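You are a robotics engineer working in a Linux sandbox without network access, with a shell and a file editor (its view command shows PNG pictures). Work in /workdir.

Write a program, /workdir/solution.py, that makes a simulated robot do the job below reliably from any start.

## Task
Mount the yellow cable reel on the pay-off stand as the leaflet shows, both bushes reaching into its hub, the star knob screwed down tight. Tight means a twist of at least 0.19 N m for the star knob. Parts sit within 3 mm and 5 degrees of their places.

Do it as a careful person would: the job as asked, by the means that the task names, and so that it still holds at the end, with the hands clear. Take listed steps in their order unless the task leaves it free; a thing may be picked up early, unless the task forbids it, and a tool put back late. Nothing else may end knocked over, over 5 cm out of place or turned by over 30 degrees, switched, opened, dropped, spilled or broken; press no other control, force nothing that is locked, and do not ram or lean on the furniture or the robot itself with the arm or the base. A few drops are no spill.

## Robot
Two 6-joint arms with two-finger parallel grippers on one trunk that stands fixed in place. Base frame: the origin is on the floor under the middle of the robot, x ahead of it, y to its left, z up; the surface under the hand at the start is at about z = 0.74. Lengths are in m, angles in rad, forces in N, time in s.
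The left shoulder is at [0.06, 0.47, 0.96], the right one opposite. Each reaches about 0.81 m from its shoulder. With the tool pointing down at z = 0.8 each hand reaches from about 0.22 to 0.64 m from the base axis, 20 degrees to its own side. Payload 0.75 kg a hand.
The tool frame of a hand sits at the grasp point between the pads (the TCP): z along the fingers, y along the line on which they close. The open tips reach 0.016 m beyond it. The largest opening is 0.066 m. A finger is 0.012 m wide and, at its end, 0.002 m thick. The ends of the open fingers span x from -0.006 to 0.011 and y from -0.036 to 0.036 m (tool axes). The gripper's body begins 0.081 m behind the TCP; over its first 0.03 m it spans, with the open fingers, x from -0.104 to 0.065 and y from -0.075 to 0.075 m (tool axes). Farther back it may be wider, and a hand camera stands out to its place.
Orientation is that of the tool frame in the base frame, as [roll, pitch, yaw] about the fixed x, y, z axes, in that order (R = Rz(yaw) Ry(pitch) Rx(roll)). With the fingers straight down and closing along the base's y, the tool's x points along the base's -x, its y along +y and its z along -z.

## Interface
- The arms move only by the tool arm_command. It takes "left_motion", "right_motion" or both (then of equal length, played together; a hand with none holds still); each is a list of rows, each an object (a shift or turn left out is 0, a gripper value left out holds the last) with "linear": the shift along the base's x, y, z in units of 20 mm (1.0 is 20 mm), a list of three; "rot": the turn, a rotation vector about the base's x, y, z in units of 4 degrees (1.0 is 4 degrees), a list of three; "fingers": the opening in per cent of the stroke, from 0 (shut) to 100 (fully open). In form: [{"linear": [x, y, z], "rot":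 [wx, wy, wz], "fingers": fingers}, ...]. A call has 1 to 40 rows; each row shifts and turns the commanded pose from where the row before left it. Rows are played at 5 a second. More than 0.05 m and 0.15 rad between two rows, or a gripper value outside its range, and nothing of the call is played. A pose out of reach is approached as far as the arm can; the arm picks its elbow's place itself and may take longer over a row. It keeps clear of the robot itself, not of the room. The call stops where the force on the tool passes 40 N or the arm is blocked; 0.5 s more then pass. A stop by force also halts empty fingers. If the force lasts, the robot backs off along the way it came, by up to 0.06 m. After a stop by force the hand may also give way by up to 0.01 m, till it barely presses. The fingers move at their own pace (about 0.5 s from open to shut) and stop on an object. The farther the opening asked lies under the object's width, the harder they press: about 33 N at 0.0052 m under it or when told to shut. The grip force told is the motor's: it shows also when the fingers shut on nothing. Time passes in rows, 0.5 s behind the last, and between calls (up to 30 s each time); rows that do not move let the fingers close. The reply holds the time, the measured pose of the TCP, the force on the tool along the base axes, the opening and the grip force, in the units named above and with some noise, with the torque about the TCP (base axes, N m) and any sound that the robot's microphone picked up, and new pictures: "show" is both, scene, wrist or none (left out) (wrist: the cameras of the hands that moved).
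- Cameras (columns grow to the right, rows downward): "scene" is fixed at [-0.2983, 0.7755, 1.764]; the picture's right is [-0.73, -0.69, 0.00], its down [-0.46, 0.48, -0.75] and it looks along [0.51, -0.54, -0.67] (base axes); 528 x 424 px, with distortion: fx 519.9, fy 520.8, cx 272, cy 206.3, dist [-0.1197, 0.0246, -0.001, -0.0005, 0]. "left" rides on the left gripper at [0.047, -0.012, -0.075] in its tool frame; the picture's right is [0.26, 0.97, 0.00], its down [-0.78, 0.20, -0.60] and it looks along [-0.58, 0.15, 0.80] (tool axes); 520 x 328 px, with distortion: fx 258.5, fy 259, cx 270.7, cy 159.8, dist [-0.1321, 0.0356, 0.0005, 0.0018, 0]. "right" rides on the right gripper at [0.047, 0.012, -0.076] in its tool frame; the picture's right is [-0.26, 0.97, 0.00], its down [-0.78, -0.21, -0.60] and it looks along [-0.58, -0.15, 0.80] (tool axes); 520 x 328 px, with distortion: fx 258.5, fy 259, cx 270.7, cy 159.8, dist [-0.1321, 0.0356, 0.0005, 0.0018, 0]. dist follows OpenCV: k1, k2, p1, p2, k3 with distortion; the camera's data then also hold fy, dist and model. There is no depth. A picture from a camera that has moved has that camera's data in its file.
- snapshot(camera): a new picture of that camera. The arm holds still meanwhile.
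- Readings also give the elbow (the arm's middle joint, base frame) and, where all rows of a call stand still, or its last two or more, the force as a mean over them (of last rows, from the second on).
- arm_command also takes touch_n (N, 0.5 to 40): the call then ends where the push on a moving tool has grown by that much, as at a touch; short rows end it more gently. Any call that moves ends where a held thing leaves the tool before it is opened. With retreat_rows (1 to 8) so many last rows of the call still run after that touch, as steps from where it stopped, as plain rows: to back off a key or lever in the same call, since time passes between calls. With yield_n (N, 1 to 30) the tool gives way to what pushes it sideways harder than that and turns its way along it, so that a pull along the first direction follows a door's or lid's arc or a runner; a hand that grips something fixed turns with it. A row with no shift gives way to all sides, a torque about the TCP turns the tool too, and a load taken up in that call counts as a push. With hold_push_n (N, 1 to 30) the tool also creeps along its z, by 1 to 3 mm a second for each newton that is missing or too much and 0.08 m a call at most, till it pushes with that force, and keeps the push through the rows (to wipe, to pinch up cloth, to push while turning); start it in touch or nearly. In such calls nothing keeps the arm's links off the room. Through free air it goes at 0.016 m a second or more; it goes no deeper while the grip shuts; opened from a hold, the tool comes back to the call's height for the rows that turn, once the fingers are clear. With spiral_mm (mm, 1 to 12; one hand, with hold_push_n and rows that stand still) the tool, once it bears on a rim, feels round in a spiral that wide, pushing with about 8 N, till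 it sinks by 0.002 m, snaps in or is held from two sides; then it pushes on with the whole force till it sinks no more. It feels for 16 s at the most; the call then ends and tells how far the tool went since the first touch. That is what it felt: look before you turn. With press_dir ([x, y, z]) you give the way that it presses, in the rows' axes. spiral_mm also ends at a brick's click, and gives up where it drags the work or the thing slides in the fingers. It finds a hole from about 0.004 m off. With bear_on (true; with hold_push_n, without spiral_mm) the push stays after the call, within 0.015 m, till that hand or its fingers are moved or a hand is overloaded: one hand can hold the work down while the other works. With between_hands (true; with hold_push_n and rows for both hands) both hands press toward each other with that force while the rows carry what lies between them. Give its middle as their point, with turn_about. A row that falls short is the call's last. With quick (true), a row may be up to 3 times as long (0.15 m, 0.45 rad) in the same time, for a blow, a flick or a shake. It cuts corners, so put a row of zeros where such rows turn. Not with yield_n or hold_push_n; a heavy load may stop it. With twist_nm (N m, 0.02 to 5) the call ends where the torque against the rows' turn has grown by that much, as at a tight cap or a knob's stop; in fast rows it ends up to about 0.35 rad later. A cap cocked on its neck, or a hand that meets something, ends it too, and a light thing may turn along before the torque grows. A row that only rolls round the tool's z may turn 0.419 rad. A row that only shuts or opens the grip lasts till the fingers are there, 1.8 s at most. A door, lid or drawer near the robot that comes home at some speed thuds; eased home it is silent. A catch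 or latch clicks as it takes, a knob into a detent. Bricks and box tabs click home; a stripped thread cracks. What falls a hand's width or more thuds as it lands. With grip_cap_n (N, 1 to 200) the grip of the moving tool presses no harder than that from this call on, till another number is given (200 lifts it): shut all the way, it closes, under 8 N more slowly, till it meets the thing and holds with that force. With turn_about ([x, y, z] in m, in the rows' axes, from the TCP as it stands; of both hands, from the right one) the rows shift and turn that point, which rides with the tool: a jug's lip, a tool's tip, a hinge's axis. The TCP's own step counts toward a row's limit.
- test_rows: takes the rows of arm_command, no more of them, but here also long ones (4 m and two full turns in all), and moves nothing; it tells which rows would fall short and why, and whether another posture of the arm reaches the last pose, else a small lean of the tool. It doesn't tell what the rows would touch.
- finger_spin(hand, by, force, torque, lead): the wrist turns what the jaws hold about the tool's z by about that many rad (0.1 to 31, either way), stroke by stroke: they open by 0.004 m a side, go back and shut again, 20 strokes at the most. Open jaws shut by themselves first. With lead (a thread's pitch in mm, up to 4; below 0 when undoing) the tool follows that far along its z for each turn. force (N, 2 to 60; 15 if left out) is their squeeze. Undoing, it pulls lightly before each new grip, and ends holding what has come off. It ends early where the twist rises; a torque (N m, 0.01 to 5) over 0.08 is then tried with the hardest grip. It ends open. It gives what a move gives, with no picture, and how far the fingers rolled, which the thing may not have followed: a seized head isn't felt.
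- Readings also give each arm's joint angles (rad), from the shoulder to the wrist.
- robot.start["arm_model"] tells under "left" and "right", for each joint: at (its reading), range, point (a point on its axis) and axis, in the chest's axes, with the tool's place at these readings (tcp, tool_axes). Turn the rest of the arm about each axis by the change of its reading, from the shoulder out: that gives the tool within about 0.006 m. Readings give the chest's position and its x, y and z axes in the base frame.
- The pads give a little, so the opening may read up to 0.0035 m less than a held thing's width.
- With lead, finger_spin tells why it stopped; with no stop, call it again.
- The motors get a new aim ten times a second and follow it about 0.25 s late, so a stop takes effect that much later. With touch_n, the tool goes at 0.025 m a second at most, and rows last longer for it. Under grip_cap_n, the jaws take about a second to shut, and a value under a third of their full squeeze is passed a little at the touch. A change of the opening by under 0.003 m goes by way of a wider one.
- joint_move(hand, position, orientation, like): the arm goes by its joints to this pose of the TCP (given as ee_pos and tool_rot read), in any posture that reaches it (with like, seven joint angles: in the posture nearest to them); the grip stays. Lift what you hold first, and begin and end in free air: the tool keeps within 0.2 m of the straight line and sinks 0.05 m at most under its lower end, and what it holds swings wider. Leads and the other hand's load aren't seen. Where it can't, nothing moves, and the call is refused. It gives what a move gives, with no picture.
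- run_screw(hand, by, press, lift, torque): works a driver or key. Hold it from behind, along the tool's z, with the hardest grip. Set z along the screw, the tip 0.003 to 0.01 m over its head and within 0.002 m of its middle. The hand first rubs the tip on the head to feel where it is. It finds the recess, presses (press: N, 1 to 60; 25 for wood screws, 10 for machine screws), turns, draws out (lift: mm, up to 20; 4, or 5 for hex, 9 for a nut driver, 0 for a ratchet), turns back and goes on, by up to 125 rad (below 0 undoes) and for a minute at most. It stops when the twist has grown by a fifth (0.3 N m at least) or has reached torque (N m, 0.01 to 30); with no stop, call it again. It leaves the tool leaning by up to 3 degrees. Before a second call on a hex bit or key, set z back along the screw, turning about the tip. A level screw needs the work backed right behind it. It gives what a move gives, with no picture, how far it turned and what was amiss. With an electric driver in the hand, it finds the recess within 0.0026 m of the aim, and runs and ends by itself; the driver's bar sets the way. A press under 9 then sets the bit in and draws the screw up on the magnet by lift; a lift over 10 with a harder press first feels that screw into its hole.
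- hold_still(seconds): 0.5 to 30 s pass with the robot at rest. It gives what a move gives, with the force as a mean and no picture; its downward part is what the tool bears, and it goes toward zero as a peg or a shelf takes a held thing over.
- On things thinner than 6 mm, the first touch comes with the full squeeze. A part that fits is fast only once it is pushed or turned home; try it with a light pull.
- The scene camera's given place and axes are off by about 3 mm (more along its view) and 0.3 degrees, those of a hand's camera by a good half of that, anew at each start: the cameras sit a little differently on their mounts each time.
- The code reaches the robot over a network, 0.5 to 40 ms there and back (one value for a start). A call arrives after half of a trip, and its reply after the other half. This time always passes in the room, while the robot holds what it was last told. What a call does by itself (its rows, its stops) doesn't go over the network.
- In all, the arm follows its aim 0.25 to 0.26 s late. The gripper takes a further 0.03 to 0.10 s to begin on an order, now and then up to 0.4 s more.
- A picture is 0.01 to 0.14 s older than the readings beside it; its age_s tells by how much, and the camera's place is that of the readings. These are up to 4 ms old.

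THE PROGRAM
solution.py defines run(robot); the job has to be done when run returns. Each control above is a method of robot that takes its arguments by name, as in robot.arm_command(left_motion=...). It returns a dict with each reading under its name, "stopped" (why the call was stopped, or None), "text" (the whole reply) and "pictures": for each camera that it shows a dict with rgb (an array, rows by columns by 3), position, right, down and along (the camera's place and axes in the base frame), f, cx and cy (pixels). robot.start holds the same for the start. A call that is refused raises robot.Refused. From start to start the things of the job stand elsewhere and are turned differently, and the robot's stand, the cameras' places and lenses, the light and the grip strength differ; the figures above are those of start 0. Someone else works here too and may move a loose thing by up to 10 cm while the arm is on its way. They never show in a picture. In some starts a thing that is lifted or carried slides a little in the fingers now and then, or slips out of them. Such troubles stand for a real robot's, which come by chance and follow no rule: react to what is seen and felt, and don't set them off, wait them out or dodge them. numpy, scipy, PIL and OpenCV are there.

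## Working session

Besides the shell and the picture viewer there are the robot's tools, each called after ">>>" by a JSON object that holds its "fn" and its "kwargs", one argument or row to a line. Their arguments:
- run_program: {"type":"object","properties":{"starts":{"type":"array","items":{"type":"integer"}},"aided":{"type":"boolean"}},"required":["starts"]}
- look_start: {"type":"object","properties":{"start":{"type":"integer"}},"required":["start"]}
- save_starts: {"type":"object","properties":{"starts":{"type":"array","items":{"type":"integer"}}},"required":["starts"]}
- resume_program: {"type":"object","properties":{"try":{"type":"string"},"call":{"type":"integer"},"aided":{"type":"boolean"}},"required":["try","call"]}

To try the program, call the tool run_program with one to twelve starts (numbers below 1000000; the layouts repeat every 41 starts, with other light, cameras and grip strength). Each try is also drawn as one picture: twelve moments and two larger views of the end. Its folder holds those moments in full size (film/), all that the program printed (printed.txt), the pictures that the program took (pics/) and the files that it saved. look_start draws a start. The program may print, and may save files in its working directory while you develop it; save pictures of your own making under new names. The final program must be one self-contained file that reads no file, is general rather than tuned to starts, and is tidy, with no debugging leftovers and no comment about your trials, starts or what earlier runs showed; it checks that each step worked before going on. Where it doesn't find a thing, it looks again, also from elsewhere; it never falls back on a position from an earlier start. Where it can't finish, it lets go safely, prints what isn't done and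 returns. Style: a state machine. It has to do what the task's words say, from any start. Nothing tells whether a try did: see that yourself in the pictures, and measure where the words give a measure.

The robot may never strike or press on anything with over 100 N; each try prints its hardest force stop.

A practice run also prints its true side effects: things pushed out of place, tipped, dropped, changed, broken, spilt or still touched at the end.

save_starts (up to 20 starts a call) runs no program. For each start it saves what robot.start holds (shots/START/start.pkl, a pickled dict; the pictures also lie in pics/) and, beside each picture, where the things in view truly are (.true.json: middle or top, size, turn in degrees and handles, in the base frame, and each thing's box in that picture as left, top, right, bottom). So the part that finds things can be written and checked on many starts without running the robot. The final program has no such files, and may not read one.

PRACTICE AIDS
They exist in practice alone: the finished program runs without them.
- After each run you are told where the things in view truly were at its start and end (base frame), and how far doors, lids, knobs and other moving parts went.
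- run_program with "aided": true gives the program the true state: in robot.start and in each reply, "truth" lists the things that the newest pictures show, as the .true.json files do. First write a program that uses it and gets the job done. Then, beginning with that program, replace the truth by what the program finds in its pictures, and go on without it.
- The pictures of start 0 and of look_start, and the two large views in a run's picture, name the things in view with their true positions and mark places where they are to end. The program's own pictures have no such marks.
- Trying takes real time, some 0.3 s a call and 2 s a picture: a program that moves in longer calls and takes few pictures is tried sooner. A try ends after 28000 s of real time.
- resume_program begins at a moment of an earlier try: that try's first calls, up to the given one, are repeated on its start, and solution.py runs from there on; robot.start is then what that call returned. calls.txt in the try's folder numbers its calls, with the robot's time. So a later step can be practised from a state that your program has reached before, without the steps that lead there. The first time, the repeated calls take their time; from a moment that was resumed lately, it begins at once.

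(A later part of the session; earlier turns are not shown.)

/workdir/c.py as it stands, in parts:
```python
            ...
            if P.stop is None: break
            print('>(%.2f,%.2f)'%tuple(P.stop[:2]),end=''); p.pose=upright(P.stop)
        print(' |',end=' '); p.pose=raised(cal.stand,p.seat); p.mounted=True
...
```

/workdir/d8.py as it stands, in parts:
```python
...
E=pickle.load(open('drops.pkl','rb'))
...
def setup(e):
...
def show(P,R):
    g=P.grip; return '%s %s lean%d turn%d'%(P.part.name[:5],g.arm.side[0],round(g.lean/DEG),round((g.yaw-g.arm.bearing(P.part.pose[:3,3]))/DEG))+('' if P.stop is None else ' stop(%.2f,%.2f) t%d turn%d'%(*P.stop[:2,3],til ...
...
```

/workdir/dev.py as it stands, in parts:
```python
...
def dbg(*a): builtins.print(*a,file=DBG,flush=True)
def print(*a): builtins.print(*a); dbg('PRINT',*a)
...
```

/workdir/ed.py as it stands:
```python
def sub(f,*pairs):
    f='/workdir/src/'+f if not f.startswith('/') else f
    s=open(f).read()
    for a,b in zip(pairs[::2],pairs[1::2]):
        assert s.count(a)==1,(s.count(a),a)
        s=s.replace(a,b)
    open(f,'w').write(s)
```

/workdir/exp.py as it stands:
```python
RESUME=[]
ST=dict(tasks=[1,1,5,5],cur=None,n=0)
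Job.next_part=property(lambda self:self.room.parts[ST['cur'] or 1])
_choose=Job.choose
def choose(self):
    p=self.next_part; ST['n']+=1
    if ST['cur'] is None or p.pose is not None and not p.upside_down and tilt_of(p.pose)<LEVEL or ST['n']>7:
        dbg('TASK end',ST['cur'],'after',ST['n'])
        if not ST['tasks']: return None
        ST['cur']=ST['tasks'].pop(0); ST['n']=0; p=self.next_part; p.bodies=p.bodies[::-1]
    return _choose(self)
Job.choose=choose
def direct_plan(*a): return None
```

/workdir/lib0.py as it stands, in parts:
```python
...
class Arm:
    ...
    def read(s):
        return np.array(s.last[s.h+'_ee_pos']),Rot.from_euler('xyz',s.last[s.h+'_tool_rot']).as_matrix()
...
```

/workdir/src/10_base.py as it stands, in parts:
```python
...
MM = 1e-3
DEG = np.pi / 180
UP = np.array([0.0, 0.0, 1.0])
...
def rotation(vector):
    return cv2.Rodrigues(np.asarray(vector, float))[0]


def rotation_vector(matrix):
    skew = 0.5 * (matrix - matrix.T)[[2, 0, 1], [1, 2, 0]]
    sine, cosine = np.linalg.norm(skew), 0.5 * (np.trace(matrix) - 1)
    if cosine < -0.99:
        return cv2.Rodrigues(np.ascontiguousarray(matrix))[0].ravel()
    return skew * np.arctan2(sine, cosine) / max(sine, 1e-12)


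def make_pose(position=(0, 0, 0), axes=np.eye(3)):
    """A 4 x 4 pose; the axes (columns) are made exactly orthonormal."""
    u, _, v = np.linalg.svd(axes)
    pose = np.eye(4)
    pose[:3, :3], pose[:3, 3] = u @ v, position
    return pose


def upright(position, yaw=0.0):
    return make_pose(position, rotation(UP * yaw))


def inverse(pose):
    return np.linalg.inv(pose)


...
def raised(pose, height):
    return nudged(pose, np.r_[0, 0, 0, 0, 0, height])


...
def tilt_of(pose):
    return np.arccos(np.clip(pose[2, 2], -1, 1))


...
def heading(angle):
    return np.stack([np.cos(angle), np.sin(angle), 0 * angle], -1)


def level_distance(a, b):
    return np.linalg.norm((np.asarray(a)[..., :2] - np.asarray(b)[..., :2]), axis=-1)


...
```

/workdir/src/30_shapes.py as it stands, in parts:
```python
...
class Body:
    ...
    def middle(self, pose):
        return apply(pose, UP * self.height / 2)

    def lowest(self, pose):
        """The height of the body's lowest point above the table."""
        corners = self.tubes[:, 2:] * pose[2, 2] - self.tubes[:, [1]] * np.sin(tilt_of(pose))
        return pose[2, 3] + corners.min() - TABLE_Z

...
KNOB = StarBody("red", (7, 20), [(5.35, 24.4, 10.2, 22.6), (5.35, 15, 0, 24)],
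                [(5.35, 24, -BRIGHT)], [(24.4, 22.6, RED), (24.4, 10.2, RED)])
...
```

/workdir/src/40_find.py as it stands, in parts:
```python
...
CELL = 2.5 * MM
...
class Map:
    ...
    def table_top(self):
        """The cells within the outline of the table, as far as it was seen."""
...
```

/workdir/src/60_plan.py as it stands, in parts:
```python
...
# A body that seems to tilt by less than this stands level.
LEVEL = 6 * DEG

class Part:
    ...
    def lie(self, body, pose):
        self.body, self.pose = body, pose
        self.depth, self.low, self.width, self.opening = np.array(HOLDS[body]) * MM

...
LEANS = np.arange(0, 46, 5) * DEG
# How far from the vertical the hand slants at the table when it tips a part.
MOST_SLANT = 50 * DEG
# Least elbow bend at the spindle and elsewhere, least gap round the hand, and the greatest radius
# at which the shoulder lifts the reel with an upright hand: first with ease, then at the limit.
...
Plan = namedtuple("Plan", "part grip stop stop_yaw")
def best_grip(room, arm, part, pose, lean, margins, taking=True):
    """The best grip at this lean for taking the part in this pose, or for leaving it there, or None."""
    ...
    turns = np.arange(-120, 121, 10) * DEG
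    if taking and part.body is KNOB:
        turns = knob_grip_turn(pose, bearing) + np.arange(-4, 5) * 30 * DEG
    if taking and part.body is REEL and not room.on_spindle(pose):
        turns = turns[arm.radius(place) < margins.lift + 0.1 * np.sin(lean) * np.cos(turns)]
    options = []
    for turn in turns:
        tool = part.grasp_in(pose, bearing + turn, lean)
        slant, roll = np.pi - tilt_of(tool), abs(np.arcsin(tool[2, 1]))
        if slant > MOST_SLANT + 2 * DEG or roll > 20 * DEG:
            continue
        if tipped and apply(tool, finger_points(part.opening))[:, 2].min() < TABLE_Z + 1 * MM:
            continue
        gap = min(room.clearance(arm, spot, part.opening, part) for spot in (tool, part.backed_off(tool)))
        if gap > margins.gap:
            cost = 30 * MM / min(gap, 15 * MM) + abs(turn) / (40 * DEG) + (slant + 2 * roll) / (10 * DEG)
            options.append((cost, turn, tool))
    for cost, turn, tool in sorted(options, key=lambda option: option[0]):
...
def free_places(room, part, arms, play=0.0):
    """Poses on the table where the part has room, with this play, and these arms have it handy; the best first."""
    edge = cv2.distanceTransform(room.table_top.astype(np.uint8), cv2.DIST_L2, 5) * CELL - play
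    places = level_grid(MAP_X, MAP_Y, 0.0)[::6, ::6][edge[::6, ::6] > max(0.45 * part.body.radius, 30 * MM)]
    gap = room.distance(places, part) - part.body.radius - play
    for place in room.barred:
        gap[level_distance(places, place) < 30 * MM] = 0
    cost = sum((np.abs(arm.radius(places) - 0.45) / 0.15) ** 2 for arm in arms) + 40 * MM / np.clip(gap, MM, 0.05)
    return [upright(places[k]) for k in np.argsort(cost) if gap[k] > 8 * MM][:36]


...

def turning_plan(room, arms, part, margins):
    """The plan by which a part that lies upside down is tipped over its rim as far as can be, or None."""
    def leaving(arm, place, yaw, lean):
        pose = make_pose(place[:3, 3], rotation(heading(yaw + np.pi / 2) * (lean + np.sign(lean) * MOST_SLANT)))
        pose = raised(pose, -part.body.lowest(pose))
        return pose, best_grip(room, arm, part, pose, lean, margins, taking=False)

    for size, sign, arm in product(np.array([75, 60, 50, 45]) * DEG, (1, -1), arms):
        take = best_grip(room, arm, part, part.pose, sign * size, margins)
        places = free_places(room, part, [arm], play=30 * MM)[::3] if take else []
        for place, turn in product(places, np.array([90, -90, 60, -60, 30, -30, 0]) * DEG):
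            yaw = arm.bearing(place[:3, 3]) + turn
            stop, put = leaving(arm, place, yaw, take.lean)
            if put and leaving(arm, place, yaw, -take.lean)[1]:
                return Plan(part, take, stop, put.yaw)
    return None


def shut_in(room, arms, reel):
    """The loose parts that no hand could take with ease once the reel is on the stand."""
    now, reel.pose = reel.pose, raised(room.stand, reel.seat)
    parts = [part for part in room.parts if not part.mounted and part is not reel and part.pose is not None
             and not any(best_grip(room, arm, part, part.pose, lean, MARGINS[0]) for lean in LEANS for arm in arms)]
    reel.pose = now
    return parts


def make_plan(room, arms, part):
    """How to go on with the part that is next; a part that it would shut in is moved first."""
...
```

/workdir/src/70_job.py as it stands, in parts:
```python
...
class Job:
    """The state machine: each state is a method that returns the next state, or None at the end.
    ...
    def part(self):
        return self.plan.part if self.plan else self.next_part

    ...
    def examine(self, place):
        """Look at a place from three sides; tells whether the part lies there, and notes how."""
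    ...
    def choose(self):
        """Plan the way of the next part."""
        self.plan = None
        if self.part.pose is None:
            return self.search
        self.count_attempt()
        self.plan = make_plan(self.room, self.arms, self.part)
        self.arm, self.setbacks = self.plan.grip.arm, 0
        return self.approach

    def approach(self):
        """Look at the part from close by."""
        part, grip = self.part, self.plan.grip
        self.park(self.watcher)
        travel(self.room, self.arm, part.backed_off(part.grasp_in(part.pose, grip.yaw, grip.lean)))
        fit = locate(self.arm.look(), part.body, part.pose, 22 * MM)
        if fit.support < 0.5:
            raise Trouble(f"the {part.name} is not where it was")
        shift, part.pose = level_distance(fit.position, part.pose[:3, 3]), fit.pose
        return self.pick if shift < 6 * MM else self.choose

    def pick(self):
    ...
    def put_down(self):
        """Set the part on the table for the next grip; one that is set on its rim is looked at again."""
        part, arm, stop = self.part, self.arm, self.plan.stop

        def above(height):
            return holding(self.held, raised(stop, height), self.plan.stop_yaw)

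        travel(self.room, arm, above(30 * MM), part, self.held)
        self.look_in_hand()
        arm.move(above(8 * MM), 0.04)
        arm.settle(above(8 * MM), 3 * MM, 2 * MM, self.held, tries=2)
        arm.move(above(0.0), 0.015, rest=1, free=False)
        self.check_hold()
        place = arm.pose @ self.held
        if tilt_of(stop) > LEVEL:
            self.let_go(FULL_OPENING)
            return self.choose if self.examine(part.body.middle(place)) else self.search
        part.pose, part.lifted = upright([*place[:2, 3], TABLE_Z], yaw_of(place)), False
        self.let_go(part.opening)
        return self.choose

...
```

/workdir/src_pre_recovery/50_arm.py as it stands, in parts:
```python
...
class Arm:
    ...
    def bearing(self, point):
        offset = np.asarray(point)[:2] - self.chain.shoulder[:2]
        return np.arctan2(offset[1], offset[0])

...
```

View /workdir/runs/042_start3/film.png

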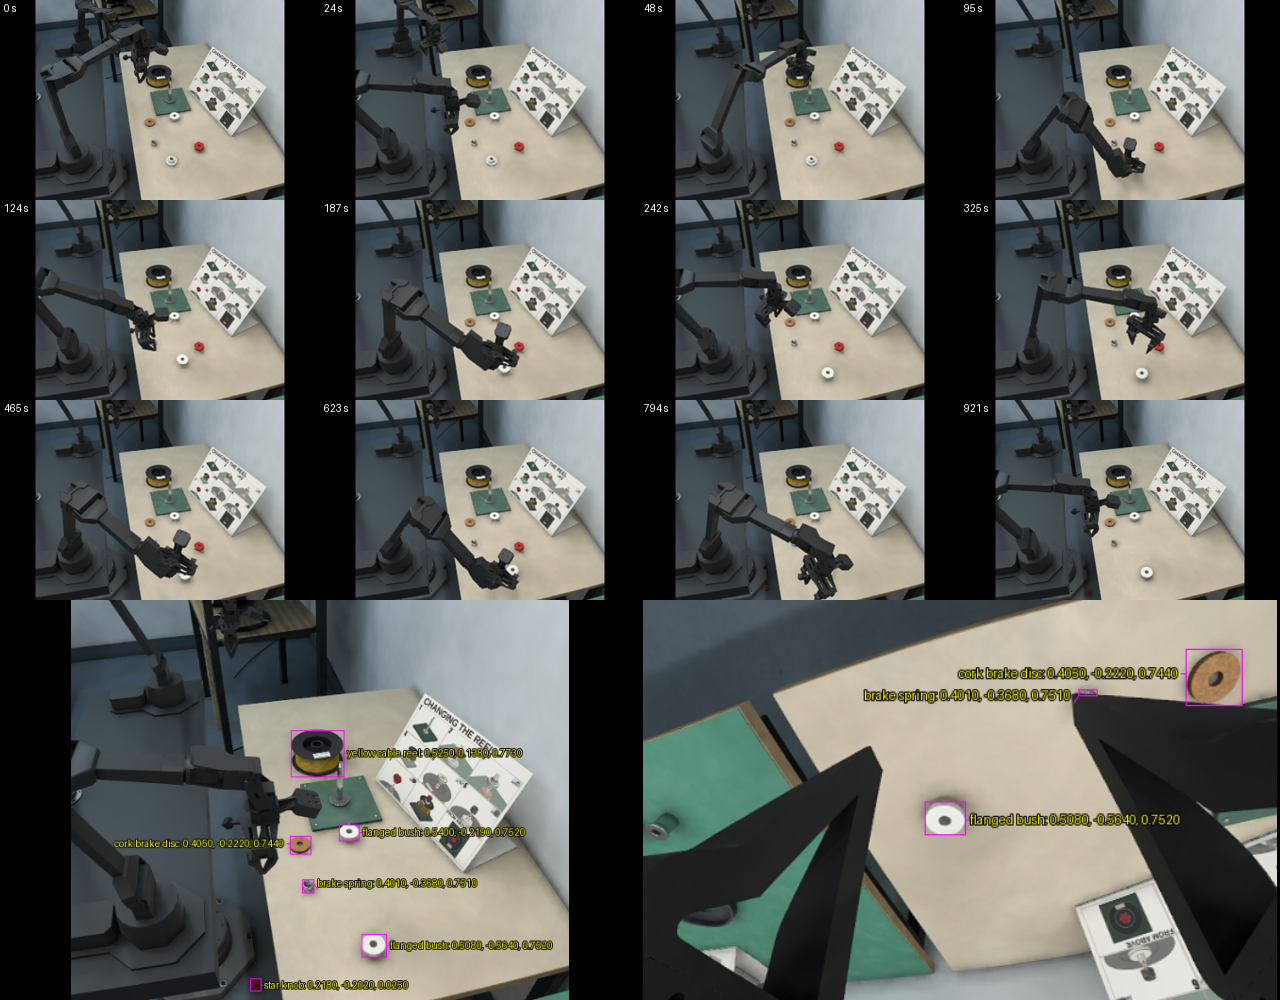

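```bash
cd /workdir; export MALLOC_TRIM_THRESHOLD_=1000000000 MALLOC_MMAP_THRESHOLD_=1000000000; cat > /tmp/e.py <<'E'
from ed import sub
s=open('/workdir/src/60_plan.py').read()
a=s.index('def turning_plan'); b=s.index('def shut_in')
s=s[:a]+'''def turning_plan(room, arms, part, margins):
    """The plan by which a part that lies upside down is tipped over its rim, or None."""
    def leaving(arm, place, yaw, lean, tilt):
        pose = make_pose(place[:3, 3], rotation(heading(yaw + np.pi / 2) * np.sign(lean) * tilt))
        pose = raised(pose, -part.body.lowest(pose))
        return pose, best_grip(room, arm, part, pose, lean, margins, taking=False)

    for (lean, tilt), arm in product(TURNS_OVER, arms):
        take = best_grip(room, arm, part, part.pose, lean, margins)
        places = free_places(room, part, [arm], play=30 * MM)[::3] if take else []
        for place, turn in product(places, np.array([90, -90, 60, -60, 30, -30, 0]) * DEG):
            yaw = arm.bearing(place[:3, 3]) + turn
            stop, put = leaving(arm, place, yaw, lean, tilt)
            # Should it stay on its rim, the hand has to get at it from the other side.
            if put and leaving(arm, place, yaw, -np.sign(lean) * 45 * DEG, 90 * DEG)[1]:
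                return Plan(part, take, stop, put.yaw)
    return None


'''+s[b:]
open('/workdir/src/60_plan.py','w').write(s)
sub('60_plan.py','''# How far from the vertical the hand slants at the table when it tips a part.
MOST_SLANT = 50 * DEG
''','''# The hand's lean on a part that it turns over, and the tilt at which it leaves it; the best first.
TURNS_OVER = np.array([(-48, 108), (55, 105), (-48, 105), (50, 100), (-45, 100), (45, 95)]) * DEG
''',
'slant > MOST_SLANT + 2 * DEG or','slant > 62 * DEG or',
'LEVEL = 6 * DEG','LEVEL = 8 * DEG',
'''    edge = cv2.distanceTransform(room.table_top.astype(np.uint8), cv2.DIST_L2, 5) * CELL - play
''','''    edge = cv2.distanceTransform(np.pad(room.table_top, 1).astype(np.uint8), cv2.DIST_L2, 5)[1:-1, 1:-1]
    edge = edge * CELL - 2 * play
''')
sub('70_job.py','''            return self.choose if self.examine(part.body.middle(place)) else self.search
''','''            return self.search
''','''        shift, part.pose = level_distance(fit.position, part.pose[:3, 3]), fit.pose
        return self.pick if shift < 6 * MM else self.choose
''','''        shift, tilt = level_distance(fit.position, part.pose[:3, 3]), tilt_of(inverse(part.pose) @ fit.pose)
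        part.pose = fit.pose
        return self.pick if shift < 6 * MM and tilt < 6 * DEG else self.choose
''')
E
python /tmp/e.py; cat > /tmp/t.py <<'E'
from d8 import *
for k in (4,11,21,24,42,49,58):
    e=E[k]; R,arms,p=setup(e); p.lie(p.bodies[1],upright(e['centre']-UP*.012)); t0=time.time()
    print(k,show(make_plan(R,arms,p),R),'%.0fs'%(time.time()-t0),flush=True)
E
python /tmp/t.py; python c.py 2>&1 | head -3
```

```text
4 star  r lean-48 turn-110 stop(0.51,-0.40) t105 turn90 13s
11 upper r lean-48 turn-120 stop(0.51,-0.54) t105 turn90 12s
21 upper r lean-48 turn-50 stop(0.48,-0.30) t105 turn90 14s
24 star  r lean-48 turn-100 stop(0.48,-0.30) t105 turn-90 13s
42 upper r lean-48 turn-90 stop(0.40,-0.18) t105 turn90 14s
49 star  l lean-48 turn100 stop(0.49,0.60) t105 turn90 14s
58 upper r lean-48 turn0 stop(0.48,-0.30) t105 turn90 13s
 1 L5/-90/g15 | L15/0/g19 | L5/0/g73 | R35/30/g35 | R35/-30/g32 | R35/44/g27 | l 0 120 t2.5
 2 R30/-30/g23 | R30/-40/g40 | L45/-40/g62 | R30/40/g16 | R30/-30/g30 | R30/-9/g43 | r 30 45 t2.7
 3 R30/-30/g36 | R30/-30/g34 | L25/0/g88Traceback (most recent call last):<string>:1231: RuntimeWarning: invalid value encountered in arcsin
```

```bash
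cd /workdir; export MALLOC_TRIM_THRESHOLD_=1000000000 MALLOC_MMAP_THRESHOLD_=1000000000; cat > /tmp/e.py <<'E'
from ed import sub
sub('60_plan.py','abs(np.arcsin(tool[2, 1]))','abs(np.pi / 2 - np.arccos(np.clip(tool[2, 1], -1, 1)))')
sub('60_plan.py','abs(np.pi / 2 - np.arccos(np.clip(tool[2, 1], -1, 1)))','np.arcsin(min(abs(tool[2, 1]), 1.0))')
sub('/workdir/c.py','tuple(P.stop[:2]),end=\'\'); p.pose=upright(P.stop)','tuple(P.stop[:2,3]),end=\'\'); p.pose=P.stop')
E
python /tmp/e.py; python c.py > /tmp/c_new.txt 2>&1 & 
cat > exp_turn.py <<'E'
RESUME=[]
ST=dict(tasks=[5,5,1,1],cur=None,n=0)
Job.next_part=property(lambda self:self.room.parts[ST['cur'] or 1])
_choose=Job.choose
def choose(self):
    p=self.next_part; ST['n']+=1
    if ST['cur'] is None or p.pose is not None and not p.upside_down and tilt_of(p.pose)<LEVEL or ST['n']>4:
        dbg('TASK end',ST['cur'],'after',ST['n'])
        if not ST['tasks']: return None
        ST['cur']=ST['tasks'].pop(0); ST['n']=0; p=self.next_part; p.bodies=p.bodies[::-1]
    r=_choose(self)
    if self.plan and p.body is KNOB and p.upside_down and tilt_of(self.plan.stop)>1:
        s=self.plan.stop; h=rotation_vector(s[:3,:3]); h/=np.linalg.norm(h)
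        s=make_pose(s[:3,3],rotation(h*128*DEG)); self.plan=self.plan._replace(stop=raised(s,0.045-KNOB.lowest(s)))
    return r
Job.choose=choose
def direct_plan(*a): return None
E
cp exp_turn.py exp.py; sh build.sh; wait; cat /tmp/c_new.txt
```

```text
 1 L5/-90/g15 | L15/0/g19 | L5/0/g73 | R35/30/g35 | R35/-30/g32 | R35/44/g27 | l 0 120 t2.0
 2 R30/-30/g23 | R30/-40/g40 | L45/-40/g62 | R30/40/g16 | R30/-30/g30 | R30/-9/g43 | r 30 45 t2.8
 3 R30/-30/g36 | R30/-30/g34 | L25/0/g88>(0.34,0.00)R35/20/g69 | R30/30/g16 | R30/-50/g40 | R30/-28/g43 | r 30 45 t3.9
 4 L15/-70/g10 | R20/0/g61 | L20/-20/g95 | R20/20/g39 | R20/40/g14 | R20/19/g20 | l 10 75 t2.1
 5 R0/0/g43>(0.30,-0.06)L10/0/g21 | R0/0/g85>(0.30,-0.06)L15/0/g22 | L15/0/g99 | L15/50/g15 | R0/0/g72>(0.30,0.00)L15/0/g18 | R30/-12/g43>(0.30,0.00)L15/-12/g24 | l 5 75 t5.0
 6 R0/0/g75>(0.30,0.00)L20/-10/g16 | R15/0/g44>(0.30,0.00)L25/-10/g16 | L25/-20/g88 | L35/0/g38 | R0/0/g80>(0.30,0.00)L20/0/g13 | R40/8/g15>(0.30,0.00)L25/-12/g17 | l 25 60 t5.3
 7 R35/-50/g28 | L20/-60/g15 | L10/0/g79 | R35/40/g38 | R35/-30/g19 | R35/43/g35 | l 0 120 t2.4
 8 L15/30/g16 | R0/0/g56>(0.30,0.00)L15/0/g22 | L15/0/g86 | R0/0/g44>(0.30,0.00)L15/0/g22 | L15/0/g23 | R10/-2/g71>(0.30,0.00)L15/-12/g24 | l 5 75 t5.9
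 9 R5/0/g69>(0.25,-0.06)L15/-70/g15 | L20/0/g14 | star knobL15/17/g12>(0.49,0.60)L0/0/g61 | R45/40/g22 | R45/-30/g16 | L0/-2/g82 | l 0 120 t6.3
10 R0/0/g70>(0.30,0.00)L20/-10/g16 | R0/0/g76>(0.30,0.00)L25/-10/g16 | L25/20/g88 | R20/0/g24>(0.30,0.00)L25/-10/g16 | L40/-10/g24 | L35/22/g16 | l 25 60 t5.1
11 R35/50/g13 | L5/-10/g14 | L5/0/g67 | R35/-30/g38 | R35/30/g32 | R35/62/g12 | l 0 120 t2.3
12 R35/40/g11 | R35/20/g19 | L10/0/g99 | R35/50/g38 | R35/-30/g32 | L5/-82/g14 | l 0 120 t2.0
13 R10/-40/g25 | R15/110/g15 | L30/30/g35 | R10/0/g45 | R10/0/g13 | R10/12/g71 | r 0 120 t2.1
14 R35/-30/g15 | R35/70/g14 | L5/0/g99 | R35/-40/g38 | R35/-20/g21 | L15/-97/g7 | l 0 120 t3.4
15 R10/0/g32 | R10/-20/g74 | L45/-50/g62 | R10/0/g24 | R10/60/g13 | R10/48/g18 | r 0 120 t17.9
16 R10/-50/g18 | R10/20/g13 | L45/40/g62 | R30/70/g6 | R10/0/g68 | R10/-14/g45 | r 0 120 t19.4
17 R20/20/g14 | R20/0/g45 | L40/-40/g67 | R20/0/g40 | R20/20/g19 | R20/44/g28 | r 20 60 t1.3
18 R20/-40/g41 | R25/50/g16 | L0/0/g99>(0.31,0.05)R30/0/g41 | R25/0/g54 | R20/-40/g55 | R25/-36/g26 | r 25 60 t8.1
```

>>> {"fn": "run_program", "kwargs": {
  "starts": [2,5,8],
  "aided": true
}}

```text
start 2: the program ran to its end; ended at 534 s after 295 calls; force stops 5, the hardest at 55 N; side effects: none; picture: runs/043_start2/film.png
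truly, at the start (base frame, m): cork brake disc middle [0.333, -0.039, 0.744], turned 22.0 degrees; flanged bush middle [0.34, -0.233, 0.752], turned -87.0 degrees; yellow cable reel middle [0.552, 0.244, 0.773], turned 0.0 degrees; flanged bush middle [0.557, -0.161, 0.752], turned -117.0 degrees; brake spring middle [0.354, -0.124, 0.751], turned 96.0 degrees; star knob middle [0.608, -0.262, 0.752], turned -94.0 degrees
truly, at the end (base frame, m): flanged bush middle [0.541, -0.596, 0.752], turned -56.0 degrees; yellow cable reel middle [0.552, 0.244, 0.773], turned 0.0 degrees; flanged bush middle [0.463, -0.447, 0.752], turned -68.0 degrees; star knob middle [0.463, -0.266, 0.752], turned -78.0 degrees; orbit crank middle [0.477, -0.915, 0.753], turned -90.0 degrees
Trouble: the right arm was stopped: stopped in row 4 (right hand): the force on the tool passed its limit at 40 N (the readings are from after the stop); the commanded pose is now the measured one.
Trouble: the right arm was stopped: stopped in row 2 (right hand): the force on the tool passed its limit at 46 N (the readings are from after the stop); the commanded pose is now the measured one.
Trouble: the right arm was stopped: stopped in row 2 (right hand): the force on the tool passed its limit at 50 N (the readings are from after the stop); the commanded pose is now the measured one.
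Trouble: the right arm was stopped: stopped in row 2 (right hand): the force on the tool passed its limit at 48 N (the readings are from after the stop); the commanded pose is now the measured one.
Trouble: the right arm was stopped: stopped in row 2 (right hand): the force on the tool passed its limit at 55 N (the readings are from after the stop); the commanded pose is now the measured one.

start 5: the program ran to its end; ended at 535 s after 285 calls; force stops 3, the hardest at 56 N; side effects: none; picture: runs/043_start5/film.png
truly, at the start (base frame, m): cork brake disc middle [0.366, -0.183, 0.744], turned -58.0 degrees; flanged bush middle [0.347, -0.287, 0.752], turned -48.0 degrees; yellow cable reel middle [0.424, 0.425, 0.773], turned -145.0 degrees; flanged bush middle [0.373, 0.008, 0.752], turned -110.0 degrees; brake spring middle [0.453, -0.128, 0.751], turned -150.0 degrees; star knob middle [0.566, -0.088, 0.752], turned 129.0 degrees
truly, at the end (base frame, m): cork brake disc middle [0.366, -0.183, 0.744], turned -58.0 degrees; flanged bush middle [0.536, -0.416, 0.752], turned 24.0 degrees; yellow cable reel middle [0.424, 0.425, 0.773], turned -145.0 degrees; flanged bush middle [0.485, 0.639, 0.752], turned 72.0 degrees; brake spring middle [0.453, -0.128, 0.751], turned -150.0 degrees; star knob middle [0.295, -0.056, 0.752], turned -74.0 degrees; orbit crank middle [0.477, -0.765, 0.753], turned -90.0 degrees
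Trouble: the star knob is not where it was.
Trouble: the right hand cannot reach a pose on its way.
Trouble: the right arm was stopped: stopped in row 2 (right hand): the force on the tool passed its limit at 45 N (the readings are from after the stop); the commanded pose is now the measured one.
Trouble: the right arm was stopped: stopped in row 2 (right hand): the force on the tool passed its limit at 45 N (the readings are from after the stop); the commanded pose is now the measured one.
Trouble: the right arm was stopped: stopped in row 2 (right hand): the force on the tool passed its limit at 56 N (the readings are from after the stop); the commanded pose is now the measured one.
Trouble: the lower bush is not in the fingers.

start 8: the program ran to its end; ended at 442 s after 199 calls; force stops 1, the hardest at 40 N; side effects: none; picture: runs/043_start8/film.png
truly, at the start (base frame, m): cork brake disc middle [0.357, 0.015, 0.744], turned 134.0 degrees; flanged bush middle [0.462, -0.239, 0.752], turned 53.0 degrees; yellow cable reel middle [0.471, 0.325, 0.773], turned 17.0 degrees; flanged bush middle [0.416, -0.1, 0.752], turned -76.0 degrees; brake spring middle [0.326, 0.121, 0.751], turned 134.0 degrees; star knob middle [0.555, -0.215, 0.752], turned -21.0 degrees
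truly, at the end (base frame, m): cork brake disc middle [0.357, 0.015, 0.744], turned 134.0 degrees; flanged bush middle [0.428, -0.238, 0.752], turned 43.0 degrees; yellow cable reel middle [0.471, 0.325, 0.773], turned 17.0 degrees; flanged bush middle [0.494, -0.391, 0.752], turned -48.0 degrees; brake spring middle [0.326, 0.121, 0.751], turned 134.0 degrees; star knob middle [0.296, -0.07, 0.752], turned 125.0 degrees; orbit crank middle [0.477, -0.765, 0.753], turned -90.0 degrees
Trouble: the right arm was stopped: stopped in row 4 (right hand): the force on the tool passed its limit at 40 N (the readings are from after the stop); the commanded pose is now the measured one.
Trouble: the right arm was stopped: stopped in row 7 (right hand): the held thing left the tool; the commanded pose is now the measured one.
```

```bash
cd /workdir; for s in 2 5 8; do echo == $s; grep -v "^   \[[0-9]*\] {" runs/043_start$s/dbg.txt | sed -n '/TASK/,$p' | grep -v "CHOOSE\|SEARCH\|RECOVER\|PRINT Trouble: the right arm was\|approach\|APPROACH" | sed 's/ r\[[^]]*\] at\[[^]]*\]//; s/stopped in row/row/; s/(right hand): the force on the tool passed its limit at//; s/(the readings.*//' | cut -c1-150; done
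```

```text
== 2
TASK end None after 1
    plan star knob right lean 50 turn 51 cost 9.0 at [ 0.607 -0.259  0.74 ] stop (array([ 0.505, -0.535,  0.768]), 100, 90)
45 t78 PICK
    55 grip w46.8 F [-3.4 -1.   2.8]
    57 look_in_hand knob s0.84 n67 d[-1.1  0.3  0. ] tilt2.2 true [0.605, -0.262, 0.777] t1 y-94.0
57 t91 PUT_DOWN
    61 look_in_hand knob s0.91 n73 d[-0.3 -1.4  0.6] tilt125.9 true [0.503, -0.531, 0.843] t128 y57.0
   [stop 62] row 4  40 N 
63 t102 PUT_DOWN
    67 look_in_hand knob s0.75 n61 d[-0.1  0.3  0. ] tilt0.9 true [0.476, -0.295, 0.783] t1 y-82.0
    plan star knob right lean 50 turn 59 cost 9.2 at [ 0.476 -0.295  0.74 ] stop (array([ 0.475, -0.295,  0.768]), 100, -90)
75 t122 PICK
    81 grip w47.0 F [-4.9  0.8  4.2]
    83 look_in_hand knob s0.76 n61 d[ 1.  -1.4  0.2] tilt2.3 true [0.48, -0.296, 0.781] t0 y-82.0
83 t132 PUT_DOWN
    87 look_in_hand knob s0.89 n70 d[ 0.7 -0.5  0.7] tilt128.9 true [0.478, -0.304, 0.843] t131 y-91.0
   [stop 89] row 2  46 N 
90 t146 PUT_DOWN
    94 look_in_hand knob s0.73 n58 d[ 0.2  1.7 -0.7] tilt1.7 true [0.461, -0.265, 0.782] t0 y-77.0
    plan star knob right lean 50 turn 57 cost 9.1 at [ 0.462 -0.265  0.74 ] stop (array([ 0.505, -0.4  ,  0.768]), 100, 90)
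102 t168 PICK
    108 grip w46.8 F [-2.8 -1.   2.9]
    110 look_in_hand knob s0.78 n60 d[ 0.6 -1.4  0.7] tilt2.3 true [0.465, -0.263, 0.781] t0 y-78.0
110 t178 PUT_DOWN
    114 look_in_hand knob s0.88 n68 d[-0.2 -0.1  0. ] tilt128.8 true [0.503, -0.394, 0.842] t131 y75.0
   [stop 116] row 2  50 N 
117 t189 PUT_DOWN
    121 look_in_hand knob s0.73 n56 d[ 0.1 -0.4  0.2] tilt0.5 true [0.459, -0.264, 0.782] t2 y-77.0
    plan star knob right lean 50 turn 58 cost 9.2 at [ 0.461 -0.265  0.74 ] stop (array([ 0.49 , -0.34 ,  0.768]), 100, 90)
129 t210 PICK
    133 grip w46.8 F [-3.9 -0.1  3.3]
    135 look_in_hand knob s0.78 n62 d[ 1.6 -1.1  0.7] tilt2.3 true [0.466, -0.264, 0.78] t0 y-78.0
135 t217 PUT_DOWN
    139 look_in_hand knob s0.89 n70 d[-0.3 -0.1  0.1] tilt128.8 true [0.487, -0.334, 0.843] t131 y83.0
   [stop 141] row 2  48 N 
142 t228 PUT_DOWN
    146 look_in_hand knob s0.78 n62 d[ 0.4 -0.   0.1] tilt1.3 true [0.46, -0.263, 0.782] t1 y-77.0
    plan star knob right lean 50 turn 59 cost 9.2 at [ 0.462 -0.265  0.74 ] stop (array([ 0.505, -0.445,  0.768]), 100, 90)
154 t248 PICK
    157 grip w46.5 F [-3.7 -0.5  3.4]
    159 look_in_hand knob s0.75 n61 d[ 1.3 -1.1  0.4] tilt2.6 true [0.465, -0.265, 0.781] t0 y-78.0
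159 t255 PUT_DOWN
    163 look_in_hand knob s0.92 n72 d[-0.6  0.4  0.4] tilt129.1 true [0.505, -0.439, 0.842] t132 y69.0
   [stop 165] row 2  55 N 
166 t267 PUT_DOWN
    170 look_in_hand knob s0.79 n61 d[0.5 0.4 0. ] tilt0.9 true [0.46, -0.265, 0.783] t2 y-77.0
TASK end 5 after 5
    plan star knob right lean 0 turn -1 cost 2.0 at [ 0.46  -0.265  0.74 ] stop (array([ 0.46 , -0.265,  0.74 ]), 0, 0)
178 t290 PICK
    183 grip w46.5 F [-2.8 -0.2  2.8]
    185 look_in_hand knob s0.84 n79 d[ 0.4 -0.1  0.1] tilt1.3 true [0.464, -0.265, 0.781] t0 y-77.0
185 t298 PUT_DOWN
    189 look_in_hand knob s0.89 n83 d[ 0.8  0.9 -3.7] tilt4.3 true [0.458, -0.269, 0.78] t3 y-79.0
TASK end 5 after 1
    plan lower bush right lean -48 turn -20 cost 12.3 at [ 0.338 -0.233  0.74 ] stop (array([ 0.505, -0.49 ,  0.768]), 105, 90)
197 t326 PICK
    202 grip w27.7 F [-2.2 -0.2  9.3]
    204 look_in_hand lower s0.73 n70 d[ 0.1 -0.3  0.2] tilt0.1 true [0.341, -0.233, 0.777] t0 y-86.0
204 t334 PUT_DOWN
    208 look_in_hand lower s0.80 n77 d[ 0.  -0.2  0.1] tilt105.8 true [0.503, -0.504, 0.797] t105 y2.0
    237 SPACE upper n3 s0.88 t1 at[ 0.555 -0.158  0.751] 5s true [0.557, -0.161, 0.752] t180 y-117.0
    237 SPACE lower n3 s0.38 t99 at[ 0.554 -0.147  0.757] 7s true [0.557, -0.161, 0.752] t180 y-117.0
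TASK end 1 after 1
    plan lower bush right lean -48 turn -110 cost 13.8 at [ 0.555 -0.158  0.74 ] stop (array([ 0.475, -0.4  ,  0.772]), 108, 60)
240 t418 PICK
    245 grip w50.5 F [-1.5  0.3  1.7]
    247 look_in_hand upper s0.83 n72 d[2.  0.1 0.1] tilt0.3 true [0.557, -0.161, 0.778] t180 y-118.0
247 t426 PUT_DOWN
    251 look_in_hand upper s0.96 n83 d[-0.1 -0.4  0.3] tilt109.6 true [0.471, -0.412, 0.8] t71 y-42.0
    265 SPACE lower n3 s0.46 t5 at[ 0.503 -0.536  0.764] 6s true [0.502, -0.538, 0.752] t180 y12.0
    265 SPACE upper n3 s0.91 t1 at[ 0.504 -0.535  0.75 ] 4s true [0.502, -0.538, 0.752] t180 y12.0
    plan lower bush right lean -48 turn 60 cost 12.6 at [ 0.504 -0.535  0.74 ] stop (array([ 0.55 , -0.55 ,  0.772]), 108, 90)
268 t480 PICK
    274 grip w50.4 F [7.8 1.2 3.9]
    276 look_in_hand upper s0.90 n76 d[-0.7  0.3 -0.1] tilt0.2 true [0.501, -0.538, 0.78] t180 y12.0
276 t489 PUT_DOWN
    280 look_in_hand upper s0.81 n69 d[-0.2 -0.7  0.3] tilt109.2 true [0.545, -0.565, 0.8] t72 y-30.0
    294 SPACE lower n3 s0.87 t0 at[ 0.543 -0.593  0.749] 5s true [0.541, -0.596, 0.752] t0 y-56.0
    294 SPACE upper n3 s0.69 t0 at[ 0.543 -0.593  0.736] 4s true [0.541, -0.596, 0.752] t0 y-56.0
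TASK end 1 after 2
end t526 [('bush', [0.541, -0.596, 0.752], 0), ('reel', [0.552, 0.244, 0.773], 0), ('bush', [0.463, -0.447, 0.752], 0), ('knob', [0.463, -0.266, 0.752
== 5
TASK end None after 1
    plan star knob right lean 50 turn 47 cost 8.9 at [ 0.566 -0.085  0.74 ] stop (array([ 0.505, -0.4  ,  0.768]), 100, 90)
PRINT Trouble: the star knob is not where it was.
    plan star knob right lean 50 turn -17 cost 8.1 at [ 0.57  -0.025  0.74 ] stop (array([ 0.505, -0.4  ,  0.768]), 100, 90)
53 t100 PICK
    59 grip w46.6 F [-1.4 -1.3  1.9]
    61 look_in_hand knob s0.77 n62 d[1.1 1.9 1.7] tilt2.2 true [0.572, -0.028, 0.777] t0 y130.0
61 t109 PUT_DOWN
PRINT Trouble: the right hand cannot reach a pose on its way.
63 t112 PUT_DOWN
    66 look_in_hand knob s0.32 n20 d[-0.4 -1.6 -0.1] tilt7.3 true [0.474, -0.299, 0.778] t2 y-172.0
    66 look_in_hand knob s0.45 n26 d[ -3.5 -13.6   2.5] tilt9.7 true [0.474, -0.299, 0.778] t2 y-172.0
    plan star knob right lean 50 turn 58 cost 9.2 at [ 0.477 -0.294  0.74 ] stop (array([ 0.49 , -0.34 ,  0.768]), 100, 90)
74 t130 PICK
    77 grip w46.6 F [-3.6  0.5  2.9]
    79 look_in_hand knob s0.72 n58 d[0.5 0.4 0.7] tilt2.5 true [0.476, -0.296, 0.781] t0 y-173.0
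79 t136 PUT_DOWN
    83 look_in_hand knob s0.89 n72 d[-0.1 -0.   0.1] tilt128.6 true [0.485, -0.334, 0.841] t131 y-173.0
   [stop 85] row 2  45 N 
86 t148 PUT_DOWN
    90 look_in_hand knob s0.74 n61 d[ 0.   0.4 -0. ] tilt1.0 true [0.474, -0.297, 0.783] t2 y-173.0
    plan star knob right lean 50 turn 57 cost 9.2 at [ 0.475 -0.295  0.74 ] stop (array([ 0.475, -0.31 ,  0.768]), 100, -90)
98 t169 PICK
    102 grip w46.5 F [-5.4 -0.1  5.5]
    104 look_in_hand knob s0.78 n62 d[-0.5  0.4 -0.2] tilt2.3 true [0.472, -0.296, 0.781] t0 y-173.0
104 t176 PUT_DOWN
    108 look_in_hand knob s0.86 n70 d[-0.1  0.1  0.1] tilt128.2 true [0.475, -0.318, 0.843] t130 y11.0
   [stop 110] row 2  45 N 
111 t190 PUT_DOWN
    115 look_in_hand knob s0.39 n28 d[-2.4 -3.5  1.1] tilt6.2 true [0.457, -0.265, 0.779] t2 y-168.0
    115 look_in_hand knob s0.75 n64 d[ 0.   0.8 -3.1] tilt3.4 true [0.457, -0.265, 0.779] t2 y-168.0
    plan star knob right lean 50 turn 60 cost 9.2 at [ 0.46  -0.266  0.74 ] stop (array([ 0.475, -0.265,  0.768]), 100, 90)
123 t213 PICK
    132 grip w46.6 F [-0.6 -0.3  1. ]
    134 look_in_hand knob s0.72 n59 d[0.  0.8 1. ] tilt2.7 true [0.457, -0.266, 0.782] t0 y-168.0
134 t226 PUT_DOWN
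    138 look_in_hand knob s0.91 n73 d[-0.1  0.   0.1] tilt128.5 true [0.47, -0.259, 0.84] t131 y-164.0
   [stop 140] row 2  56 N 
141 t237 PUT_DOWN
    145 look_in_hand knob s0.70 n56 d[ 0.3 -0.1  0.2] tilt0.6 true [0.289, -0.091, 0.782] t2 y-87.0
TASK end 5 after 5
    plan star knob right lean 0 turn -10 cost 2.3 at [ 0.295 -0.084  0.74 ] stop (array([ 0.295, -0.055,  0.74 ]), 0, 0)
153 t262 PICK
    160 grip w46.4 F [-1.  -2.1  2.2]
    162 look_in_hand knob s0.83 n79 d[-0.2  1.  -1.1] tilt1.1 true [0.294, -0.083, 0.782] t0 y-88.0
162 t273 PUT_DOWN
    166 look_in_hand knob s0.81 n77 d[ 0.1  0.  -0.1] tilt0.5 true [0.295, -0.059, 0.783] t2 y-75.0
TASK end 5 after 1
    plan lower bush right lean -48 turn 0 cost 11.8 at [ 0.347 -0.286  0.74 ] stop (array([ 0.52 , -0.37 ,  0.768]), 105, 90)
174 t301 PICK
    180 grip w28.0 F [-0.2 -0.5  5.5]
    182 look_in_hand lower s0.72 n74 d[-0.2 -0.1 -1.2] tilt1.1 true [0.346, -0.287, 0.779] t0 y-48.0
182 t310 PUT_DOWN
   [stop 186] row 1 (right hand): the held thing left the tool; the commanded pose is now the measured one
PRINT Trouble: the lower bush is not in the fingers.
    201 SPACE upper n3 s0.52 t97 at[ 0.7   -0.084  0.749] 4s true [0.373, 0.008, 0.752] t180 y-110.0
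    201 SPACE lower n3 s0.41 t84 at[ 0.691 -0.086  0.774] 7s true [0.373, 0.008, 0.752] t180 y-110.0
    225 SPACE upper n3 s0.91 t1 at[0.37  0.01  0.748] 4s true [0.373, 0.008, 0.752] t180 y-110.0
    225 SPACE lower n3 s0.43 t2 at[0.37  0.01  0.764] 6s true [0.373, 0.008, 0.752] t180 y-110.0
TASK end 1 after 1
    plan lower bush left lean 50 turn 50 cost 11.7 at [0.37 0.01 0.74] stop (array([0.52 , 0.605, 0.77 ]), 100, 90)
228 t418 PICK
    234 grip w48.9 F [-1.2  2.2  2.8]
    236 look_in_hand upper s0.88 n69 d[ 0.9 -0.3 -0.2] tilt0.4 true [0.373, 0.011, 0.779] t180 y-110.0
236 t427 PUT_DOWN
    240 look_in_hand upper s0.83 n66 d[-0.2 -0.6 -1. ] tilt99.4 true [0.523, 0.614, 0.802] t80 y18.0
    254 SPACE lower n3 s0.45 t5 at[0.523 0.584 0.764] 5s true [0.527, 0.582, 0.752] t180 y-24.0
    254 SPACE upper n3 s0.92 t1 at[0.523 0.585 0.751] 4s true [0.527, 0.582, 0.752] t180 y-24.0
    plan lower bush left lean -48 turn -70 cost 12.8 at [0.523 0.585 0.74 ] stop (array([0.49 , 0.605, 0.772]), 108, -90)
257 t480 PICK
    264 grip w51.2 F [ 5.7 -1.6  4.5]
    266 look_in_hand upper s0.83 n72 d[0.2 0.9 0. ] tilt0.7 true [0.526, 0.583, 0.777] t179 y-24.0
266 t490 PUT_DOWN
    270 look_in_hand upper s0.75 n66 d[-0.4  0.7  0.4] tilt109.1 true [0.489, 0.615, 0.798] t72 y44.0
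    284 SPACE lower n3 s0.84 t1 at[0.481 0.641 0.751] 6s true [0.485, 0.639, 0.752] t0 y72.0
    284 SPACE upper n3 s0.66 t1 at[0.481 0.641 0.737] 3s true [0.485, 0.639, 0.752] t0 y72.0
TASK end 1 after 2
end t526 [('disc', [0.366, -0.183, 0.744], 0), ('bush', [0.536, -0.416, 0.752], 180), ('reel', [0.424, 0.425, 0.773], 0), ('bush', [0.485, 0.639, 0.75
== 8
TASK end None after 1
    plan star knob right lean 50 turn 58 cost 9.2 at [ 0.555 -0.212  0.74 ] stop (array([ 0.505, -0.4  ,  0.768]), 100, -90)
43 t78 PICK
    50 grip w46.4 F [-3.8 -0.5  3. ]
    52 look_in_hand knob s0.77 n64 d[ 1.9 -0.3  0.5] tilt2.8 true [0.555, -0.215, 0.779] t0 y-22.0
52 t89 PUT_DOWN
    56 look_in_hand knob s0.82 n65 d[-0.1  1.5  0.5] tilt125.2 true [0.504, -0.408, 0.842] t128 y-162.0
   [stop 57] row 4  40 N 
58 t102 PUT_DOWN
    62 look_in_hand knob s0.74 n59 d[ 0.  -0.1  0.2] tilt0.6 true [0.488, -0.34, 0.783] t2 y-28.0
    plan star knob right lean 50 turn 57 cost 9.2 at [ 0.492 -0.34   0.74 ] stop (array([ 0.52 , -0.355,  0.768]), 100, -90)
69 t125 PICK
    73 grip w46.5 F [-4.  -0.2  2.6]
    75 look_in_hand knob s0.74 n61 d[ 0.7 -1.9  0.8] tilt2.1 true [0.493, -0.34, 0.782] t0 y-28.0
75 t133 PUT_DOWN
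   [stop 76] row 7 (right hand): the held thing left the tool; the commanded pose is now the measured one
    90 SPACE knob^ n3 s0.94 t0 at[ 0.583 -0.384  0.75 ] 24s true [0.58, -0.385, 0.752] t180 y125.0
    90 SPACE knob n3 s0.74 t13 at[ 0.582 -0.383  0.745] 17s true [0.58, -0.385, 0.752] t180 y125.0
TASK end 5 after 2
    plan star knob right lean -48 turn -90 cost 10.8 at [ 0.583 -0.384  0.74 ] stop (array([ 0.49 , -0.37 ,  0.767]), 105, 90)
93 t198 PICK
    102 grip w27.4 F [ 1.1 -1.2  8.2]
    104 look_in_hand knob s0.78 n64 d[ 0.6 -0.3  0.8] tilt0.9 true [0.574, -0.386, 0.772] t179 y122.0
104 t211 PUT_DOWN
    108 look_in_hand knob s0.75 n63 d[-0.1 -0.4 -0.2] tilt105.1 true [0.489, -0.382, 0.795] t77 y40.0
    122 SPACE knob n3 s0.76 t89 at[ 0.503 -0.372  0.768] 15s true [0.502, -0.373, 0.765] t90 y-169.0
    122 SPACE knob^ n3 s0.70 t89 at[ 0.503 -0.372  0.767] 19s true [0.502, -0.373, 0.765] t90 y-169.0
    plan star knob right lean -45 turn -72 cost 11.9 at [ 0.505 -0.383  0.764] stop (array([ 0.295, -0.07 ,  0.74 ]), 0, -100)
125 t286 PICK
    130 grip w47.4 F [7.3 3.3 0.8]
    132 look_in_hand knob s0.80 n78 d[-2.2 -0.5  0.1] tilt90.4 true [0.501, -0.373, 0.792] t90 y-169.0
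132 t295 PUT_DOWN
    136 look_in_hand knob s0.70 n76 d[-0.7  0.9 -0.4] tilt4.1 true [0.293, -0.069, 0.785] t5 y125.0
TASK end 5 after 2
    plan lower bush right lean -48 turn -70 cost 13.6 at [ 0.463 -0.238  0.74 ] stop (array([ 0.46 , -0.265,  0.768]), 105, -60)
143 t324 PICK
    149 grip w27.9 F [8.5 1.7 7.9]
    151 look_in_hand lower s0.73 n79 d[-0.   0.1  0.1] tilt0.5 true [0.462, -0.239, 0.778] t0 y54.0
151 t333 PUT_DOWN
    155 look_in_hand lower s0.72 n78 d[ 0.3 -0.3 -0. ] tilt105.8 true [0.447, -0.263, 0.797] t105 y55.0
    170 SPACE upper n3 s0.91 t1 at[ 0.417 -0.099  0.749] 5s true [0.416, -0.1, 0.752] t180 y-76.0
    170 SPACE lower n3 s0.55 t86 at[ 0.425 -0.091  0.755] 6s true [0.416, -0.1, 0.752] t180 y-76.0
TASK end 1 after 1
    plan lower bush right lean -48 turn -90 cost 13.3 at [ 0.417 -0.099  0.74 ] stop (array([ 0.49 , -0.355,  0.772]), 108, 90)
173 t387 PICK
    178 grip w50.9 F [-5.5 -2.9  2.6]
    180 look_in_hand upper s0.89 n75 d[0.3 0.8 0. ] tilt1.0 true [0.417, -0.1, 0.78] t180 y-76.0
180 t395 PUT_DOWN
    184 look_in_hand upper s0.85 n72 d[ 0.1 -1.6  0.8] tilt110.4 true [0.489, -0.369, 0.801] t70 y-14.0
    198 SPACE lower n3 s0.86 t3 at[ 0.496 -0.39   0.749] 5s true [0.494, -0.391, 0.752] t0 y-48.0
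    198 SPACE upper n3 s0.68 t13 at[ 0.498 -0.39   0.734] 4s true [0.494, -0.391, 0.752] t0 y-48.0
TASK end 1 after 1
end t433 [('disc', [0.357, 0.015, 0.744], 0), ('bush', [0.428, -0.238, 0.752], 180), ('reel', [0.471, 0.325, 0.773], 0), ('bush', [0.494, -0.391, 0.75
```

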